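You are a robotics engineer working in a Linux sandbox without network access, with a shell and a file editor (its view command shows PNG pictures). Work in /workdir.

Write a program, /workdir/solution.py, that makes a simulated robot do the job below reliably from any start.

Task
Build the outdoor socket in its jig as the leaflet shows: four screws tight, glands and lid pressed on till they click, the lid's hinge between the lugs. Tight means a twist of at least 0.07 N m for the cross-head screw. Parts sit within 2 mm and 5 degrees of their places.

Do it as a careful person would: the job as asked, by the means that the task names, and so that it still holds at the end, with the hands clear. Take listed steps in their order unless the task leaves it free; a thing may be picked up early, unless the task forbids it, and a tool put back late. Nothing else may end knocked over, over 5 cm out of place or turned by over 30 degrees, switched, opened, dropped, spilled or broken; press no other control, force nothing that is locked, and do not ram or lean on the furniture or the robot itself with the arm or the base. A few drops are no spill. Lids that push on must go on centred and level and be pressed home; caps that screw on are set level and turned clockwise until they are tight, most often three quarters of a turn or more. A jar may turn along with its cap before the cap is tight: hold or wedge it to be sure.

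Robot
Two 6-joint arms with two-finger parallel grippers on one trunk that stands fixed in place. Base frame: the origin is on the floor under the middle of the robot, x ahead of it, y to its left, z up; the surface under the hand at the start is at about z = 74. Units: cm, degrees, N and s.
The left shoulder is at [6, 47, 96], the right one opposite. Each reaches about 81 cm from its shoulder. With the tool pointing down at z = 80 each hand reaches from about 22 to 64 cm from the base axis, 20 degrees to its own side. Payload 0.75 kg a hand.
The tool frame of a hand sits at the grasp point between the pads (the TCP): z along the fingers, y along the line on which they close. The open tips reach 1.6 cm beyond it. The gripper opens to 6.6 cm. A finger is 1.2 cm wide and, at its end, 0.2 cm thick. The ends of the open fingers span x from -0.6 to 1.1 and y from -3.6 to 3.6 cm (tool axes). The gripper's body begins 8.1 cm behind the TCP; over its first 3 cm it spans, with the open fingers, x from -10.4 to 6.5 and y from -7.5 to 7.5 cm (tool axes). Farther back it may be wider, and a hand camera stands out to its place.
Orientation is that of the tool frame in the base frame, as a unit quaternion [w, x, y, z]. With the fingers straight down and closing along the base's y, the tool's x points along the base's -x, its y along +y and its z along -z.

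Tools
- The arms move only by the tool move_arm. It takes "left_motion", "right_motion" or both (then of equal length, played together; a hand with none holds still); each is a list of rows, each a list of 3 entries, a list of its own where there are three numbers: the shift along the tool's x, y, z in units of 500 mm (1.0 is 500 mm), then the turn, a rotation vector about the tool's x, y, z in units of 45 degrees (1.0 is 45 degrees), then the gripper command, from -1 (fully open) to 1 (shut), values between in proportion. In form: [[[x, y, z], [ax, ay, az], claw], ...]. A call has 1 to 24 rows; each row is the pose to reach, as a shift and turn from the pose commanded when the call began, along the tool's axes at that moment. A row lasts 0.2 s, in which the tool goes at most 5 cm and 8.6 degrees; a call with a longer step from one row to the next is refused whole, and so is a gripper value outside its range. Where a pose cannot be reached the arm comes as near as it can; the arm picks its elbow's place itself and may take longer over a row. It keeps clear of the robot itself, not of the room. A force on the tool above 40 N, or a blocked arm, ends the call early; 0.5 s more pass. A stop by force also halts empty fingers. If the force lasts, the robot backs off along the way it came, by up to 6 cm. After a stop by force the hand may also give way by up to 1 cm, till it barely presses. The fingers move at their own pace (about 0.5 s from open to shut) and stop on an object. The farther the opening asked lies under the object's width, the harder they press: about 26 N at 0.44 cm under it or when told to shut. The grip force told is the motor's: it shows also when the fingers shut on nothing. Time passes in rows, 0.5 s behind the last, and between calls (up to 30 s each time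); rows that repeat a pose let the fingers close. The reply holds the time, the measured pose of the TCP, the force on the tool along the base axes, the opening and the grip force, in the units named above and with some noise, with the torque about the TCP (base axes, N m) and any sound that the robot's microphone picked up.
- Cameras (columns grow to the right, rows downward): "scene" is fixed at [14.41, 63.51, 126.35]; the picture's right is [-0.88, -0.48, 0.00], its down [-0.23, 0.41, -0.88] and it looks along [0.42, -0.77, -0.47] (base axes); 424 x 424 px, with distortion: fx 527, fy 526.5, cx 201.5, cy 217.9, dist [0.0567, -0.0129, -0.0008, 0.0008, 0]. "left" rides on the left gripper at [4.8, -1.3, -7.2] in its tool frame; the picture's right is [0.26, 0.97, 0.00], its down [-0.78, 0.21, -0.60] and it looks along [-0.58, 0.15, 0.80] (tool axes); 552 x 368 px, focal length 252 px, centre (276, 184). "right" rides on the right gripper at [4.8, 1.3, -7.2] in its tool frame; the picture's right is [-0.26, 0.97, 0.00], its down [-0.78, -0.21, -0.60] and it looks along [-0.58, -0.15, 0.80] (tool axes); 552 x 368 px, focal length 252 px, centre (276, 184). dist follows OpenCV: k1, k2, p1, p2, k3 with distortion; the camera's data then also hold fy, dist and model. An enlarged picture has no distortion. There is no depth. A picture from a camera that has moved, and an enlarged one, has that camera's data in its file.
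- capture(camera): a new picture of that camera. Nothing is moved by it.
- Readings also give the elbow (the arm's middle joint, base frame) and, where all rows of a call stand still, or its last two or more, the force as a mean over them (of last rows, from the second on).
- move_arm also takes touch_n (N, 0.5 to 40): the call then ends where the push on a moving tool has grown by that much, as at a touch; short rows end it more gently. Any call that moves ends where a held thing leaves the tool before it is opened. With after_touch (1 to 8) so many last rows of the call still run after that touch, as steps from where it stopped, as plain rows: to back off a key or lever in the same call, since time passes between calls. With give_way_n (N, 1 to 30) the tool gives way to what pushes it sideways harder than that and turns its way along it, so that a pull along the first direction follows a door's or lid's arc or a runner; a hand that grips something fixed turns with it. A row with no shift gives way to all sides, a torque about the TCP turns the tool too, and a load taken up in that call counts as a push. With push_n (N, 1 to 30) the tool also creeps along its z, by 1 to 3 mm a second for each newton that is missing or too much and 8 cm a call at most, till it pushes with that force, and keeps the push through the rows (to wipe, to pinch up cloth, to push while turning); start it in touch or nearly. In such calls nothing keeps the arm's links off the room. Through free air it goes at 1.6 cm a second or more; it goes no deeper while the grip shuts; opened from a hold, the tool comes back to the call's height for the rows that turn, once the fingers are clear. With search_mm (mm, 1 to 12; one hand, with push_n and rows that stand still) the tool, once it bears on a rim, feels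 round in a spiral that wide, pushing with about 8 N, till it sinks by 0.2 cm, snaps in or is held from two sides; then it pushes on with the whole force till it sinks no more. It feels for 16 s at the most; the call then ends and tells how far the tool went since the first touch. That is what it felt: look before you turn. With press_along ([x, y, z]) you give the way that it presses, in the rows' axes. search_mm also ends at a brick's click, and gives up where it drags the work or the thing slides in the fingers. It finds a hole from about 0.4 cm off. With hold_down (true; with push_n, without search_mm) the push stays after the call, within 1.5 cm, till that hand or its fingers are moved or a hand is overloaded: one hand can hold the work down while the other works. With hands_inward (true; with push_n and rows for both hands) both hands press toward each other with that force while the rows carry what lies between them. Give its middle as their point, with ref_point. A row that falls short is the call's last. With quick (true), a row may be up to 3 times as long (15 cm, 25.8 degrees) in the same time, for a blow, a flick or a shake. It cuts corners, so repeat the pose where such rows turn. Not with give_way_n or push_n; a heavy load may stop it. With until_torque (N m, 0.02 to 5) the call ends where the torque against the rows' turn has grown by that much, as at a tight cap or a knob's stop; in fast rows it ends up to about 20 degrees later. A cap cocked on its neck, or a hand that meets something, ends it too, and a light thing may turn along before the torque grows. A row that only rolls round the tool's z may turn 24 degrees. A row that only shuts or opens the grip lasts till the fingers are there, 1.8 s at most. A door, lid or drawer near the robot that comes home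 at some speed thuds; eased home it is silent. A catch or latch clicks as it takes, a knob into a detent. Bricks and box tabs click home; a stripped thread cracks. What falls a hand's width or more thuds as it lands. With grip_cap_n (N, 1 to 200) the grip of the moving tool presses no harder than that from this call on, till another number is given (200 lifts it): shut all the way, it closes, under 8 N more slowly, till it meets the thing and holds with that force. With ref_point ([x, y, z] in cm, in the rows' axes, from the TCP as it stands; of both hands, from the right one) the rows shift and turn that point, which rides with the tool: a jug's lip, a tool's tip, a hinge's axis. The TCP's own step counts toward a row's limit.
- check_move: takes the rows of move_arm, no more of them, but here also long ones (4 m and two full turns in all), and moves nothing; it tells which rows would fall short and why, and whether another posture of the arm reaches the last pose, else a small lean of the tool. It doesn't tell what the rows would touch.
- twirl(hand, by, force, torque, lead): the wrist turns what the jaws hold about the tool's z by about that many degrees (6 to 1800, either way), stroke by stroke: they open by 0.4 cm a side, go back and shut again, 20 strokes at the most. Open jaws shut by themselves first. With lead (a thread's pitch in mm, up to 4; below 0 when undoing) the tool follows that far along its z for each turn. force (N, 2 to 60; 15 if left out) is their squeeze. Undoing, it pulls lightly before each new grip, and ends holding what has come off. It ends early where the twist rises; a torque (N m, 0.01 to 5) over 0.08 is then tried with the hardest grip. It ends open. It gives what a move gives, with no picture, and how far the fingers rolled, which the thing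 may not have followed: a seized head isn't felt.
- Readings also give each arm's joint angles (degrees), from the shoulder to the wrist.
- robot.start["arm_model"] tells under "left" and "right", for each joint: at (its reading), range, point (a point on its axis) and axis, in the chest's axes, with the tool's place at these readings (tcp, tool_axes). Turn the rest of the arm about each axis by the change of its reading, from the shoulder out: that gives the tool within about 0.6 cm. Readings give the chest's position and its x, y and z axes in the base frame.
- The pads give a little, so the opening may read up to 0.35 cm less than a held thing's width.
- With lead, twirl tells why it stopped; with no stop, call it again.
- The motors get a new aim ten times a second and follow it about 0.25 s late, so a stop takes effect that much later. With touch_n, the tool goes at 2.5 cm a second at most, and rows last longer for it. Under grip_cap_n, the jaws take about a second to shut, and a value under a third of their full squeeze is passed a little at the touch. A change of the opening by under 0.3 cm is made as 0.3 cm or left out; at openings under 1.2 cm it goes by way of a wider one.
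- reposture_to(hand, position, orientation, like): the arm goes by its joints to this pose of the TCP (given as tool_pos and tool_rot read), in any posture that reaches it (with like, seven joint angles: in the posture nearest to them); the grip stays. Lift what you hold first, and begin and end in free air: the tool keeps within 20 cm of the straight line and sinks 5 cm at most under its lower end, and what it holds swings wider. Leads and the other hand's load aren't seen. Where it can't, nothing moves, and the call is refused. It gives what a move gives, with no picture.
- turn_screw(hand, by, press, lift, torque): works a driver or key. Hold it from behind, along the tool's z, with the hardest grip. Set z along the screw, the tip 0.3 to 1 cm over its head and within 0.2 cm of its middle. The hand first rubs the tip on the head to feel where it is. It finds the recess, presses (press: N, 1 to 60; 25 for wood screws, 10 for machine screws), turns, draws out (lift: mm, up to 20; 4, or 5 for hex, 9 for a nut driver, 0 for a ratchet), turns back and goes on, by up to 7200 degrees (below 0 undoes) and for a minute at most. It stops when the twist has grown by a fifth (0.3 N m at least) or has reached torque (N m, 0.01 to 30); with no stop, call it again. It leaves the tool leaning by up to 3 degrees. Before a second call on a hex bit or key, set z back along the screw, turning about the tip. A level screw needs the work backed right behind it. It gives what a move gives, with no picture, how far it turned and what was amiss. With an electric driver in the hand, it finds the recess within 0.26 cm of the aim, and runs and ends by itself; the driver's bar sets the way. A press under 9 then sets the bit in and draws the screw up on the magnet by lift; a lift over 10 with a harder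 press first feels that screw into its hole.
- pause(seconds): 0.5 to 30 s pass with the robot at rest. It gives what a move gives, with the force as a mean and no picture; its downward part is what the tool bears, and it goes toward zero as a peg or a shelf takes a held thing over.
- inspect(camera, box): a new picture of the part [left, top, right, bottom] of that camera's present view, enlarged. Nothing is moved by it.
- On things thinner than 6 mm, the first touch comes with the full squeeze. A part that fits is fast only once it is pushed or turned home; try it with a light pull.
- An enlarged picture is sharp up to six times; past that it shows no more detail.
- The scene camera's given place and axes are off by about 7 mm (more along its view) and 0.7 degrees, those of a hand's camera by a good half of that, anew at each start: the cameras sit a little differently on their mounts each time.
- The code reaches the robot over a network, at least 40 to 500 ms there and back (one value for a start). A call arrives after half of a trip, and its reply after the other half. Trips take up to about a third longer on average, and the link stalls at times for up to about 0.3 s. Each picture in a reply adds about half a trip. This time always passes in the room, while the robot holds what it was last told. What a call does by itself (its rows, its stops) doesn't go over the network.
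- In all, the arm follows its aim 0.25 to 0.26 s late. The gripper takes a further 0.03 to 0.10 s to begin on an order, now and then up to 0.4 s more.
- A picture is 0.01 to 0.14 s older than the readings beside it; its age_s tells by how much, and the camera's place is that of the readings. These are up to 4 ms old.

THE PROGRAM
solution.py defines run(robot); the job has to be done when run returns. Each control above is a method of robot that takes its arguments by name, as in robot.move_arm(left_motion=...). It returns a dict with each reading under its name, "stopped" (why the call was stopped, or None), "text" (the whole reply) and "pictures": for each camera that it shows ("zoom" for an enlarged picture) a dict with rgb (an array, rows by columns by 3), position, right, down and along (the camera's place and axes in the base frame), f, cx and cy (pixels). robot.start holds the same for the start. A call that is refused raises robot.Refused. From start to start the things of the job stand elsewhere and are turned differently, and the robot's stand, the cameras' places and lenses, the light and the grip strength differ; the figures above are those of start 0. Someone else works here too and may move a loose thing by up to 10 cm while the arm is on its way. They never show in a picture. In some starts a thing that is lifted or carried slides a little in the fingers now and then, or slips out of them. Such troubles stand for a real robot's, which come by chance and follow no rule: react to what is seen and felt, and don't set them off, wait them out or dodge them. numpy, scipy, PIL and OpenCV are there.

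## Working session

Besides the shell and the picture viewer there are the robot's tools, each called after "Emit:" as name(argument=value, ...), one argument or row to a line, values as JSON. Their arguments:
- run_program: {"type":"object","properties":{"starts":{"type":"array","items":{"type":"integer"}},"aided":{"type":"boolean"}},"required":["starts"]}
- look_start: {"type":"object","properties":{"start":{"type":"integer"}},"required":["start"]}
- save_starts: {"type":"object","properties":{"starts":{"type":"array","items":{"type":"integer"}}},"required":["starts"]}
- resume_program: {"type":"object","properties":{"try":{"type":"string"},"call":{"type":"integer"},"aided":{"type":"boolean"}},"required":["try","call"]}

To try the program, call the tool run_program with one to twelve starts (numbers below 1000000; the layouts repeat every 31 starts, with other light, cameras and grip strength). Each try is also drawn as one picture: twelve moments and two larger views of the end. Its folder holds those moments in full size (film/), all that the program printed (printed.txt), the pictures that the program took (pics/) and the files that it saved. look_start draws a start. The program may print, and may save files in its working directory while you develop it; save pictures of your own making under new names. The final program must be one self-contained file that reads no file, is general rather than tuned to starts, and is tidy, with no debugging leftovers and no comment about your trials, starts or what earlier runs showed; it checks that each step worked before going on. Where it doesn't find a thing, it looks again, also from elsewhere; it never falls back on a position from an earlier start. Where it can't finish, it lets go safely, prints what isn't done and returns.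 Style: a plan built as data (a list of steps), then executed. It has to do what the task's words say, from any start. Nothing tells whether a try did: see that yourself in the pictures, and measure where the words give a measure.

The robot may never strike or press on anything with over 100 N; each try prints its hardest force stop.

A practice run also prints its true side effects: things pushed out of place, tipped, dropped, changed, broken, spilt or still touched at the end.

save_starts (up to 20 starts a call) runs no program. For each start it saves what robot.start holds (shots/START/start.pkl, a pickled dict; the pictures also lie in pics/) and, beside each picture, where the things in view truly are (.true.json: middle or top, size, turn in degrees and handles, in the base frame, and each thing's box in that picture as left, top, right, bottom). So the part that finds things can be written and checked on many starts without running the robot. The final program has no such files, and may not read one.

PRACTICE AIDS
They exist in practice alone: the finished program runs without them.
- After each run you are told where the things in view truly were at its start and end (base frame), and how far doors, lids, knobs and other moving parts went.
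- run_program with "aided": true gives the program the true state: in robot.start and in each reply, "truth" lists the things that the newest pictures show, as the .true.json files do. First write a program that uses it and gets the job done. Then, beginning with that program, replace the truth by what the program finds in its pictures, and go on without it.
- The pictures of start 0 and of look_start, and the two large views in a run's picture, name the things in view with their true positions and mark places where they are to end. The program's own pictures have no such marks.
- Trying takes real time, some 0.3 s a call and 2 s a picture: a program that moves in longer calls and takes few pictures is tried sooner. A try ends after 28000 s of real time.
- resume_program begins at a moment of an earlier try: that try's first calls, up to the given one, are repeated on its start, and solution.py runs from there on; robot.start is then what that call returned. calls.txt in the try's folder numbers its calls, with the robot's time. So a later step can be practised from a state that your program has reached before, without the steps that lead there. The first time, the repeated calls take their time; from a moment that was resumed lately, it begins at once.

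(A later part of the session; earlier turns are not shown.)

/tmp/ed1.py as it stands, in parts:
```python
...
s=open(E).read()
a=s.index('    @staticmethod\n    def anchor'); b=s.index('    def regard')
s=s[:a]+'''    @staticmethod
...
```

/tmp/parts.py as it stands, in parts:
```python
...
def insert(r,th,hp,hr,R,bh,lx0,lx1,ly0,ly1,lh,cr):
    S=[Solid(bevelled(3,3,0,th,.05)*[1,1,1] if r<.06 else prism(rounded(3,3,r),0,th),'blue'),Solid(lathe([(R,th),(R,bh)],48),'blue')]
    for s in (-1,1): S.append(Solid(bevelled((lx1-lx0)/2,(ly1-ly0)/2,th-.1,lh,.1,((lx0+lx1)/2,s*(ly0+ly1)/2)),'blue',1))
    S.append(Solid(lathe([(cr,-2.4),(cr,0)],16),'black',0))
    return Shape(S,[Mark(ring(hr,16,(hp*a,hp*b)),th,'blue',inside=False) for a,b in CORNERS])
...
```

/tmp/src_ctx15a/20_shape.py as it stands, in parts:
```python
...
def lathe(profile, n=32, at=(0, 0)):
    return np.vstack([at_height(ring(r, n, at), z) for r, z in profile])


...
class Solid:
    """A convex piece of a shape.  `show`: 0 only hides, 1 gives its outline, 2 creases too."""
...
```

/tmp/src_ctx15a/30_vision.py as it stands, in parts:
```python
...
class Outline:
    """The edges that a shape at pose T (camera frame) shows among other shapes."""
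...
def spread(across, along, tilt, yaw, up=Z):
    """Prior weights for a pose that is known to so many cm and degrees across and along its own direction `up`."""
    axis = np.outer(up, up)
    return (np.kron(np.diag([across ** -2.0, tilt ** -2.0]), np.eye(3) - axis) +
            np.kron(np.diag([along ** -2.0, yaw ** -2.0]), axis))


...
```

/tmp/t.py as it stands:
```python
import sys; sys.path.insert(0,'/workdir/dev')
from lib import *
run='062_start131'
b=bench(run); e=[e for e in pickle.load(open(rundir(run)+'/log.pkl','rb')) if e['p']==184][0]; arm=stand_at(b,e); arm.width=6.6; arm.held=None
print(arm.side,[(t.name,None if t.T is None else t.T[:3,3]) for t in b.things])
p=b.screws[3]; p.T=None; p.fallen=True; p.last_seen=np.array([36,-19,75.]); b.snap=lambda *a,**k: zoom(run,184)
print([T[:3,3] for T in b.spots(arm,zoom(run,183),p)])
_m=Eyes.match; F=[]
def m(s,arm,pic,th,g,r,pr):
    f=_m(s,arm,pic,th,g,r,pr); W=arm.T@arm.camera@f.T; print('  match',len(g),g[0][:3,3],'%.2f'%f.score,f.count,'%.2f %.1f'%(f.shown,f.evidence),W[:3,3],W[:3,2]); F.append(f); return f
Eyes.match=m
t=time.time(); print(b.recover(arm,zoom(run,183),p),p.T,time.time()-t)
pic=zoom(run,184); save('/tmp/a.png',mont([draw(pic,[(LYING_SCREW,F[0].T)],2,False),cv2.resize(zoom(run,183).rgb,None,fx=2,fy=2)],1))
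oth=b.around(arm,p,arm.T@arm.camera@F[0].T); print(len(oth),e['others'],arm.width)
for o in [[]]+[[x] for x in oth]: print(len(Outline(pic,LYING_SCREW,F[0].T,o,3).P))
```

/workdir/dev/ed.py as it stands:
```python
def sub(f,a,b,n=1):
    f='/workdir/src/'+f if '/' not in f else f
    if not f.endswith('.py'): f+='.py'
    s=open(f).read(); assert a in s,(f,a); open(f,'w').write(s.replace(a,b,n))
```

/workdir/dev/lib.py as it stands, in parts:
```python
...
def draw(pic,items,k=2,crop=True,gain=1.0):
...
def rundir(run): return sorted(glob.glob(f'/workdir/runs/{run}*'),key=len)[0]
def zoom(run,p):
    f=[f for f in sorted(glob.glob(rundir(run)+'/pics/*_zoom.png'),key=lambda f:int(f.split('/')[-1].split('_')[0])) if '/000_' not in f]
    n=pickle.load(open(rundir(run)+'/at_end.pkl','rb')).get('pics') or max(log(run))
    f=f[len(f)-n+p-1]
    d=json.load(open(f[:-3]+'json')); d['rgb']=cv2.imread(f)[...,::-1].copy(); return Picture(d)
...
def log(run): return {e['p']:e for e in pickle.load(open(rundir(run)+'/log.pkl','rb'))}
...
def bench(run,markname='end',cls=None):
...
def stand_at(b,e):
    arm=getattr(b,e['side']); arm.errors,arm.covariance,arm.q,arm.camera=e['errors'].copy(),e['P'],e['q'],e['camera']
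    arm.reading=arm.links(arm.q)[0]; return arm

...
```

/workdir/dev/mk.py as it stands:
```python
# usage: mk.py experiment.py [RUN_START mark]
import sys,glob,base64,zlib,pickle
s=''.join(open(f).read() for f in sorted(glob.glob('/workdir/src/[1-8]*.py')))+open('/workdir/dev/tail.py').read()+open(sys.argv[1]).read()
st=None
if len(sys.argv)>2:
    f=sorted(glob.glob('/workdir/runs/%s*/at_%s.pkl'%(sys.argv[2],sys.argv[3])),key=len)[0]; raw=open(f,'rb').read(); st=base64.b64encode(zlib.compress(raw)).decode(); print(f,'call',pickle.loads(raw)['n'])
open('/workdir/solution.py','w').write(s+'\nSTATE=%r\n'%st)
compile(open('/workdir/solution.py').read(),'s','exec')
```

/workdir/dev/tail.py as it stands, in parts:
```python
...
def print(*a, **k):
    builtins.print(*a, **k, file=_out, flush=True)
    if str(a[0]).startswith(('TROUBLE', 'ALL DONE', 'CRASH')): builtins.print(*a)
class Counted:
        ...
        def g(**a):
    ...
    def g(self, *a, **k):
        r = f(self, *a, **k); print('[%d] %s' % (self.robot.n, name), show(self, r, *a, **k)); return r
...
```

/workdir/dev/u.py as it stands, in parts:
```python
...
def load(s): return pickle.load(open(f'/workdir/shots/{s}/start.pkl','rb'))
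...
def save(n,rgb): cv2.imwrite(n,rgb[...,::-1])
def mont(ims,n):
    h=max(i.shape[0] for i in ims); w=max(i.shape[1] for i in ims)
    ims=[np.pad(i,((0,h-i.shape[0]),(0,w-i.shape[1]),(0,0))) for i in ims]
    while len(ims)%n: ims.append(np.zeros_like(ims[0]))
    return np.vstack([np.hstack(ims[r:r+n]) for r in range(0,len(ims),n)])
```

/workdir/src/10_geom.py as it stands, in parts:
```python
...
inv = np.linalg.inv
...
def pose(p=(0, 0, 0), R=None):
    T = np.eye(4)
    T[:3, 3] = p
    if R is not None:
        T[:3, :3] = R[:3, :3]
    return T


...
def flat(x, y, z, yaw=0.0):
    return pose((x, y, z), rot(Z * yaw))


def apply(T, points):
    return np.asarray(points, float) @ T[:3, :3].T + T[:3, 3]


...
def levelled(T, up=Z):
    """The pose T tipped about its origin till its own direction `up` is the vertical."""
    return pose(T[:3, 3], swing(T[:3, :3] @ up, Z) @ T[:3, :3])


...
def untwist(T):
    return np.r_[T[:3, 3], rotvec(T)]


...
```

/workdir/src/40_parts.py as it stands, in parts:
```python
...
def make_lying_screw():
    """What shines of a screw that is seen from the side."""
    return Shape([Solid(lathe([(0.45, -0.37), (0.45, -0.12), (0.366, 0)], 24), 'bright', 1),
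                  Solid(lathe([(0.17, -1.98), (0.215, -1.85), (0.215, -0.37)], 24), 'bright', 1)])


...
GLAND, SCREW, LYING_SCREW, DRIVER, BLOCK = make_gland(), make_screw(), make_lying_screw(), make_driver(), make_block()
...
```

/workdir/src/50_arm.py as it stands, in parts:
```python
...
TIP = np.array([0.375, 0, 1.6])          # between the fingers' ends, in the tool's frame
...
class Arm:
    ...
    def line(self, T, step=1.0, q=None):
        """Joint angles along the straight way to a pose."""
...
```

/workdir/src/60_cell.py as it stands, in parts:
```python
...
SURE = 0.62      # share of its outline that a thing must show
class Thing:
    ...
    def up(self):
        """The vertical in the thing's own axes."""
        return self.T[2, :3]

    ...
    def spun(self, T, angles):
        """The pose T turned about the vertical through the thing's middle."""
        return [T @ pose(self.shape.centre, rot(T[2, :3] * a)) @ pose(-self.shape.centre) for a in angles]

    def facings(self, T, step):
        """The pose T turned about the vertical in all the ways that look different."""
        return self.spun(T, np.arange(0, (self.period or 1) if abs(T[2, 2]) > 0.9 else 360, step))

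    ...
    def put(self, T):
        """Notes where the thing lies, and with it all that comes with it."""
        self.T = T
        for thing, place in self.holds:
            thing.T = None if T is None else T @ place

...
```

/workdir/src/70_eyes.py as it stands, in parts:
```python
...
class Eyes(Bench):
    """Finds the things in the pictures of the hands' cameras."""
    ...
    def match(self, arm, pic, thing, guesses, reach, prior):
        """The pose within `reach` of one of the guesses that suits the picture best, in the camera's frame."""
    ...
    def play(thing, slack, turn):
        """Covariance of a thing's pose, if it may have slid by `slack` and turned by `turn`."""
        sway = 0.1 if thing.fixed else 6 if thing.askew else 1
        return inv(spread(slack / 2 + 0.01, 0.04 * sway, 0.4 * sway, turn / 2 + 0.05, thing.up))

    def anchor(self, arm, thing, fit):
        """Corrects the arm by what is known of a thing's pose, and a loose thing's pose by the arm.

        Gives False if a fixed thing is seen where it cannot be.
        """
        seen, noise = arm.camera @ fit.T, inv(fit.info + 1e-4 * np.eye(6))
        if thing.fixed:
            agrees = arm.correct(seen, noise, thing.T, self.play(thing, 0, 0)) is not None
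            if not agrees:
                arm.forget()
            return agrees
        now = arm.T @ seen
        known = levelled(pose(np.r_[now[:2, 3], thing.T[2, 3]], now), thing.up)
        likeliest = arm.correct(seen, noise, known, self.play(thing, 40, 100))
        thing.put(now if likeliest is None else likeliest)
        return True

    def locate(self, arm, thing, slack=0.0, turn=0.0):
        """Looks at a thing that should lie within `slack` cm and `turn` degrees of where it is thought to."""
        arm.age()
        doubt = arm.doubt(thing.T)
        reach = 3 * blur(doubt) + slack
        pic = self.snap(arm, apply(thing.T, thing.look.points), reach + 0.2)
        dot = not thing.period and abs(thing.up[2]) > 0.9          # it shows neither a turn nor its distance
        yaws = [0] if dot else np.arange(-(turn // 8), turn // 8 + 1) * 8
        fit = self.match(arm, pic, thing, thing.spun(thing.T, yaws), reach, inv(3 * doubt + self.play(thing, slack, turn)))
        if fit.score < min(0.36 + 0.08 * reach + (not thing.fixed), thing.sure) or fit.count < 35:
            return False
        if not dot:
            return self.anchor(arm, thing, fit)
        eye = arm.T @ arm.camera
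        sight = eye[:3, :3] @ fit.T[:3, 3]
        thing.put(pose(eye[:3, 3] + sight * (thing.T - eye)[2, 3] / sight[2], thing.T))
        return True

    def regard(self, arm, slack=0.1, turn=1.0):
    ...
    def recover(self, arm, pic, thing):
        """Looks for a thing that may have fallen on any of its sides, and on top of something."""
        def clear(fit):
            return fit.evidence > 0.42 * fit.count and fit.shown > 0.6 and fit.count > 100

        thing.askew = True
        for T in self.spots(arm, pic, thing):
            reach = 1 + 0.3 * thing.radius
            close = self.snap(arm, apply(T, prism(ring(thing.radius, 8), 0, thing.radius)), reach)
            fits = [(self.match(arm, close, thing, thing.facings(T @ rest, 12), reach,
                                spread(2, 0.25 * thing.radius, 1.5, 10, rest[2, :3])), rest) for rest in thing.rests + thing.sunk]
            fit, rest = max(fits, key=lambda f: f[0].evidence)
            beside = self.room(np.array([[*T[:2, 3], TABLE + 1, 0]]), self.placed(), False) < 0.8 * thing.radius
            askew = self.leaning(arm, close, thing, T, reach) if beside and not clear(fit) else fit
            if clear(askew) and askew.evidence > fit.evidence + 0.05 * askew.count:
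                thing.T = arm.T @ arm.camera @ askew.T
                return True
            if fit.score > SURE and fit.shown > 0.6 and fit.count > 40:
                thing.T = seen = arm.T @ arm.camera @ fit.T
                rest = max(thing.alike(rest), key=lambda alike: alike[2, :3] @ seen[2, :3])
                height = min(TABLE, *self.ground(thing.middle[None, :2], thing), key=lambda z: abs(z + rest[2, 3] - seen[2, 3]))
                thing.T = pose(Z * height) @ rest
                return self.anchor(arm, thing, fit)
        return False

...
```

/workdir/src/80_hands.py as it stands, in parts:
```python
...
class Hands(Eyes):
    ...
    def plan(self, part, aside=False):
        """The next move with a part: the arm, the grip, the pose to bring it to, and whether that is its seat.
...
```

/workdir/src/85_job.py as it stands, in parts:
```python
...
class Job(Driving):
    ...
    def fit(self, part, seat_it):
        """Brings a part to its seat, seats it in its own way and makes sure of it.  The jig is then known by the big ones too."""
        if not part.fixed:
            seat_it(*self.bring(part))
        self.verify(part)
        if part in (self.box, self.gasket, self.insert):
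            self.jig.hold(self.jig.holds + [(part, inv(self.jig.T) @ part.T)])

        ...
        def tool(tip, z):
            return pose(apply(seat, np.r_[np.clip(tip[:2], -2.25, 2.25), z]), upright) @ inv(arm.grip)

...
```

```bash
cd /workdir; export OMP_NUM_THREADS=1 OPENBLAS_NUM_THREADS=1; grep -n "look" src/70_eyes.py | head -20; cat >> /tmp/t.py <<'E'
import lib
_r=lib.refine
def r(pic,sh,T,oth=(),*a,**k):
    f=_r(pic,sh,T,oth,*a,**k); print('   refine',sh is LYING_SCREW,len(oth),a[2:],'%.2f'%f.score,f.count); return f
lib.refine=r
b.match(arm,pic,p,p.facings(flat(35.5,-18.5,75.237)@p.rests[0],12),1.3,spread(2,0.25,1.5,10,p.rests[0][2,:3]))
E
python3 /tmp/t.py | tail -6
```

```text
2:# ---------------------------------------------------------------- looking
4:# Where a hand goes to look over the bench: side, TCP, heading and lean.
30:        for k, (_, position, heading, lean) in enumerate(look for look in LOOKOUTS if look[0] == arm.side):
73:        look = LYING_SCREW if thing.shape is SCREW and abs(guesses[0][2, 2]) < 0.5 else thing.look
77:            starts = sweep(pic, look, [T for T, _ in starts], reach * scale, others, grain, keep=3)
80:        fits = [(refine(pic, look, T, others, prior, mean, widths), mean) for T, mean in starts]
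84:        best = refine(pic, look, best.T, others, prior, mean, (max(0.35 * grain, fine), fine), spacing=3)
87:            best = max([refine(pic, look, T, others, prior, T, (2 * fine, fine), 3) for T in quarters],
122:        pic = self.snap(arm, apply(thing.T, thing.look.points), reach + 0.2)
260:        """Arms with postures from which their cameras look down on a point from different sides, the steepest first."""
115
   refine True 2 (array([4.374, 2.284, 1.193]),) 0.57 87
   refine True 2 (array([4.374, 2.284, 1.193]),) 0.15 88
   refine True 2 (array([4.374, 2.284, 1.193]),) 0.36 86
   refine True 2 ((np.float64(1.7582002811038564), np.float64(1.7582002811038564)),) 0.94 11
  match 30 [ 35.5   -19.478  75.789] 0.94 11 1.00 6.5 [ 34.604 -18.441  75.782] [-0.976 -0.147  0.161]
```

```bash
cd /workdir; export OMP_NUM_THREADS=1 OPENBLAS_NUM_THREADS=1; cat >> /tmp/t.py <<'E'
_O=lib.Outline.__init__; TT=[]
def O(s,pic,sh,T,oth=(),sp=4.0):
    _O(s,pic,sh,T,oth,sp); TT.append((T,len(s.P),oth))
lib.Outline.__init__=O
b.match(arm,pic,p,p.facings(flat(35.5,-18.5,75.237)@p.rests[0],12),1.3,spread(2,0.25,1.5,10,p.rests[0][2,:3]))
for T,n,o in TT[-6:]: print((arm.T@arm.camera@T)[:3,3],(arm.T@arm.camera@T)[:3,2],n,len(Outline(pic,LYING_SCREW,T,[],3).P),[len(Outline(pic,LYING_SCREW,T,[x],3).P) for x in o])
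E
python3 /tmp/t.py | tail -6
```

```text
[ 34.621 -18.738  75.785] [-0.982  0.106  0.156] 88 117 [117, 117]
[ 36.542 -18.409  75.792] [0.982 0.103 0.159] 88 115 [115, 115]
[ 36.479 -18.407  75.422] [0.983 0.11  0.149] 74 116 [116, 101]
[ 36.48  -18.395  75.493] [0.979 0.124 0.165] 86 115 [115, 115]
[ 34.615 -18.56   75.214] [-0.988 -0.076  0.136] 30 113 [113, 30]
[ 34.607 -18.571  75.121] [-0.985 -0.09   0.15 ] 11 114 [114, 11]
```

```bash
cd /workdir; export OMP_NUM_THREADS=1 OPENBLAS_NUM_THREADS=1; cat > /tmp/t.py <<'E'
import sys; sys.path.insert(0,'/workdir/dev')
from lib import *
run='062_start131'
b=bench(run); LL=pickle.load(open(rundir(run)+'/log.pkl','rb')); e=[e for e in LL if e['p']==184][0]; arm=stand_at(b,e); arm.width=6.6; arm.held=None
print(sorted({(e['p'],e['side'],e['name']) for e in LL if e['p']>178}))
p=b.screws[3]; p.T=None; pic=zoom(run,184); print(pic.f)
ims=[]
for dz in (0.03,):
    f=b.match(arm,pic,p,p.facings(flat(35.5,-18.5,75.237)@p.rests[0],12),1.3,spread(2,dz,1.5,10,p.rests[0][2,:3]))
    print(f.score,f.count,f.evidence,(arm.T@arm.camera@f.T),f.T[:3,3])
    ims.append(draw(pic,[(LYING_SCREW,f.T)],6))
save('/tmp/a.png',mont(ims,1))
E
python3 /tmp/t.py
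```

```text
[(179, 'right', 'stand'), (180, 'right', 'screw 4'), (181, 'right', 'screw 4'), (182, 'right', 'screw 4'), (184, 'right', 'screw 4'), (185, 'right', 'electric driver'), (186, 'right', 'electric driver'), (187, 'right', 'electric driver'), (188, 'right', 'electric driver'), (189, 'right', 'electric driver'), (190, 'right', 'screw 4'), (191, 'right', 'hole in the tool block'), (192, 'right', 'electric driver'), (193, 'right', 'hole in the tool block'), (194, 'right', 'electric driver'), (195, 'right', 'hole in the tool block'), (196, 'right', 'electric driver'), (197, 'right', 'electric driver'), (198, 'right', 'electric driver'), (199, 'right', 'electric driver'), (200, 'right', 'electric driver'), (201, 'right', 'screw 4'), (202, 'right', 'hole in the tool block'), (203, 'right', 'electric driver'), (204, 'right', 'hole in the tool block'), (205, 'right', 'electric driver'), (206, 'right', 'hole in the tool block'), (207, 'right', 'electric driver'), (208, 'right', 'jig'), (210, 'right', 'electric driver')]
1513.5
0.6467038968513064 115 34.120948137900236 [[  0.043   0.184  -0.982  34.598]
 [ -0.999  -0.003  -0.045 -18.541]
 [ -0.011   0.983   0.184  75.769]
 [  0.      0.      0.      1.   ]] [ 3.762 -6.538 23.931]
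```

View /tmp/a.png

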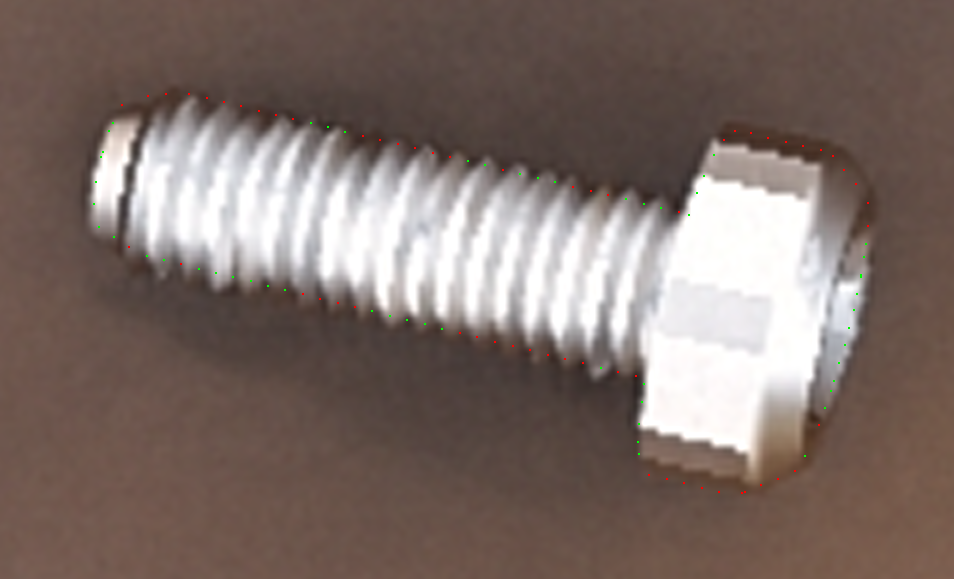

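```bash
cd /workdir; export OMP_NUM_THREADS=1 OPENBLAS_NUM_THREADS=1; cat > /tmp/e.py <<'E'
import sys; sys.path.insert(0,'/workdir/dev')
from ed import sub
sub('40_parts',"lathe([(0.45, -0.37), (0.45, -0.12), (0.366, 0)], 24), 'bright', 1),\n                  Solid(lathe([(0.17, -1.98), (0.215, -1.85), (0.215, -0.37)]","lathe([(0.42, -0.37), (0.42, -0.12), (0.33, 0)], 24), 'bright', 1),\n                  Solid(lathe([(0.15, -1.98), (0.2, -1.8), (0.2, -0.37)]")
sub('70_eyes','''        seen, noise = arm.camera @ fit.T, inv(fit.info + 1e-4 * np.eye(6))
        if thing.fixed:
''','''        seen, noise = arm.camera @ fit.T, inv(fit.info + 1e-4 * np.eye(6))
        now, eye = arm.T @ seen, (arm.T @ arm.camera)[:3, 3]
        if not thing.period:                   # screws and holes are too small to show their distance
            place = eye + (now[:3, 3] - eye) * (thing.T[2, 3] - eye[2]) / (now[2, 3] - eye[2])
            thing.put(pose(place, levelled(now, thing.up) if thing.tumbled else thing.T))
            return True
        if thing.fixed:
''')
sub('70_eyes','''        now = arm.T @ seen
        known =''','''        known =''')
sub('70_eyes','''        dot = not thing.period and abs(thing.up[2]) > 0.9          # it shows neither a turn nor its distance
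        yaws = [0] if dot else np.arange(-(turn // 8), turn // 8 + 1) * 8
''','''        yaws = np.arange(-(turn // 8), turn // 8 + 1) * 8 if thing.period or thing.tumbled else [0]
''')
sub('70_eyes','''        if fit.score < min(0.36 + 0.08 * reach + (not thing.fixed), thing.sure) or fit.count < 35:
            return False
        if not dot:
            return self.anchor(arm, thing, fit)
        eye = arm.T @ arm.camera
        sight = eye[:3, :3] @ fit.T[:3, 3]
        thing.put(pose(eye[:3, 3] + sight * (thing.T - eye)[2, 3] / sight[2], thing.T))
        return True
''','''        enough = min(0.36 + 0.08 * reach + (not thing.fixed), thing.sure)
        return fit.score >= enough and fit.count >= 35 and self.anchor(arm, thing, fit)
''')
sub('70_eyes',"spread(2, 0.25 * thing.radius, 1.5, 10, rest[2, :3])","spread(2, thing.radius ** 2 / 20, 1.5, 10, rest[2, :3])")
sub('70_eyes',"if fit.score > SURE and fit.shown > 0.6 and fit.count > 40:","if fit.score > (SURE + thing.sure) / 2 and fit.shown > 0.6 and fit.count > 40:")
E
python3 /tmp/e.py
cat > /tmp/t.py <<'E'
import sys; sys.path.insert(0,'/workdir/dev')
from lib import *
run='062_start131'
b=bench(run); LL=pickle.load(open(rundir(run)+'/log.pkl','rb')); e=[e for e in LL if e['p']==184][0]; arm=stand_at(b,e); arm.width=6.6; arm.held=None
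p=b.screws[3]; p.T=None; p.fallen=True; p.last_seen=np.array([36,-19,75.]); b.snap=lambda *a,**k: zoom(run,184)
_m=Eyes.match; F=[]
def m(s,arm,pic,th,g,r,pr):
    f=_m(s,arm,pic,th,g,r,pr); W=arm.T@arm.camera@f.T; print('  match',len(g),g[0][:3,3],'%.2f'%f.score,f.count,'%.2f %.1f'%(f.shown,f.evidence),W[:3,3],W[:3,2]); F.append(f); return f
Eyes.match=m
t=time.time(); print(b.recover(arm,zoom(run,183),p),p.T,time.time()-t)
print(b.locate(arm,p,1.0,8),p.T); print(b.locate(arm,p,0.1),p.T)
for k in range(3):
    t=time.time(); r=b.plan(p); print(r and (r[0].side,r[1].lean,r[1].rough,r[1].width,(p.T@r[1].T)[:3,2],apply(p.T@r[1].T,TIP),r[2],r[3]),time.time()-t)
    if not r or r[3]: break
    p.T=r[2]
b=bench('062_start13','s4'); a=b.right; a.q=np.array([44.718,-9.281,13.52,-3.856,82.474,-131.099]); t=time.time()
for q in a.line(pose(Z*5)@a.T,0.6): print(q,untwist(inv(a.T)@a.tool(q)))
print(time.time()-t)
E
python3 /tmp/t.py
```

```text
  match 30 [ 35.5   -19.478  75.789] 0.85 114 1.00 56.7 [ 34.607 -18.556  75.752] [-0.981 -0.064  0.186]
  match 1 [ 35.5   -18.5    76.137] 0.45 89 1.00 9.2 [ 34.887 -18.545  76.145] [-0.001  0.001  1.   ]
True [[  0.065   0.156  -0.986  34.608]
 [ -0.998   0.01   -0.064 -18.555]
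 [  0.      0.988   0.156  75.789]
 [  0.      0.      0.      1.   ]] 0.4392719268798828
  match 3 [ 34.609 -18.418  75.789] 0.91 66 1.00 37.0 [ 34.613 -18.571  75.365] [-0.985 -0.071  0.155]
True [[  0.071   0.156  -0.985  34.627]
 [ -0.997   0.011  -0.07  -18.557]
 [  0.      0.988   0.156  75.789]
 [  0.      0.      0.      1.   ]]
  match 1 [ 34.627 -18.557  75.789] 0.91 68 1.00 38.0 [ 34.613 -18.571  75.349] [-0.985 -0.069  0.158]
True [[  0.069   0.156  -0.985  34.627]
 [ -0.998   0.011  -0.068 -18.557]
 [  0.      0.988   0.156  75.789]
 [  0.      0.      0.      1.   ]]
('right', 0, False, np.float64(0.892190082510558), array([-0., -0., -1.]), array([ 34.923, -18.536,  75.592]), array([[ 0.966, -0.04 ,  0.256, 29.253],
       [ 0.259,  0.151, -0.954, -3.944],
       [ 0.   ,  0.988,  0.156, 74.552],
       [ 0.   ,  0.   ,  0.   ,  1.   ]]), False) 7.699595928192139
('right', 52, False, 0.9, array([-0.125,  0.468, -0.875]), array([29.151, -3.563, 74.489]), array([[-0.866, -0.5  ,  0.   , 46.733],
       [ 0.5  , -0.866,  0.   , -5.988],
       [-0.   , -0.   ,  1.   , 81.8  ],
       [ 0.   ,  0.   ,  0.   ,  1.   ]]), True) 1.4269590377807617
[  44.718   -9.581   13.059   -3.851   83.234 -131.136] [ 0.041 -0.001 -0.554  0.     0.     0.   ]
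[  44.718   -9.828   12.493   -3.847   84.047 -131.176] [ 0.082 -0.002 -1.108  0.     0.     0.   ]
[  44.718  -10.015   11.806   -3.843   84.92  -131.218] [ 0.123 -0.003 -1.662 -0.    -0.    -0.   ]
[  44.718  -10.13    10.974   -3.839   85.865 -131.264] [ 0.164 -0.004 -2.216 -0.    -0.     0.   ]
[  44.718  -10.154    9.962   -3.836   86.9   -131.314] [ 0.205 -0.005 -2.77   0.     0.    -0.   ]
[  44.718  -10.056    8.705   -3.834   88.058 -131.37 ] [ 0.246 -0.006 -3.324  0.     0.     0.   ]
[  44.718   -9.772    7.072   -3.833   89.404 -131.435] [ 0.287 -0.007 -3.878 -0.    -0.     0.   ]
[  44.718   -9.814    6.1     -3.833   90.328 -131.485] [ 0.326 -0.006 -4.432  0.062  0.065 -0.001]
[  44.718  -10.091    5.6     -3.834   90.958 -131.524] [ 0.363 -0.004 -4.985  0.163  0.171 -0.002]
0.02642083168029785
```

```bash
cd /workdir; export OMP_NUM_THREADS=1 OPENBLAS_NUM_THREADS=1; cat > /tmp/e.py <<'E'
import sys; sys.path.insert(0,'/workdir/dev')
from ed import sub
sub('70_eyes','''        fit = self.match(arm, pic, thing, thing.spun(thing.T, yaws), reach, inv(3 * doubt + self.play(thing, slack, turn)))
''','''        prior = inv(3 * doubt + self.play(thing, slack, turn))
        if thing.tumbled and not thing.period:
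            prior += spread(np.inf, 0.05, np.inf, np.inf, thing.up)
        fit = self.match(arm, pic, thing, thing.spun(thing.T, yaws), reach, prior)
''')
E
python3 /tmp/e.py; python3 /tmp/t.py | head -14 | grep match
(echo "SEED=0; MOST=1; ODDS=dict(box=.5,strip=.5,gland=.5,gasket=.5,insert=.5,screw=.4,lid=.5)"; cat dev/stress.py) > /tmp/e.py; python3 dev/mk.py /tmp/e.py
```

```text
  match 30 [ 35.5   -19.478  75.789] 0.85 114 1.00 56.7 [ 34.607 -18.556  75.752] [-0.981 -0.064  0.186]
  match 1 [ 35.5   -18.5    76.137] 0.45 89 1.00 9.2 [ 34.887 -18.545  76.145] [-0.001  0.001  1.   ]
  match 3 [ 34.609 -18.418  75.789] 0.85 114 1.00 57.1 [ 34.609 -18.558  75.764] [-0.978 -0.066  0.2  ]
  match 1 [ 34.61  -18.558  75.789] 0.85 114 1.00 57.1 [ 34.609 -18.558  75.771] [-0.978 -0.065  0.196]
```

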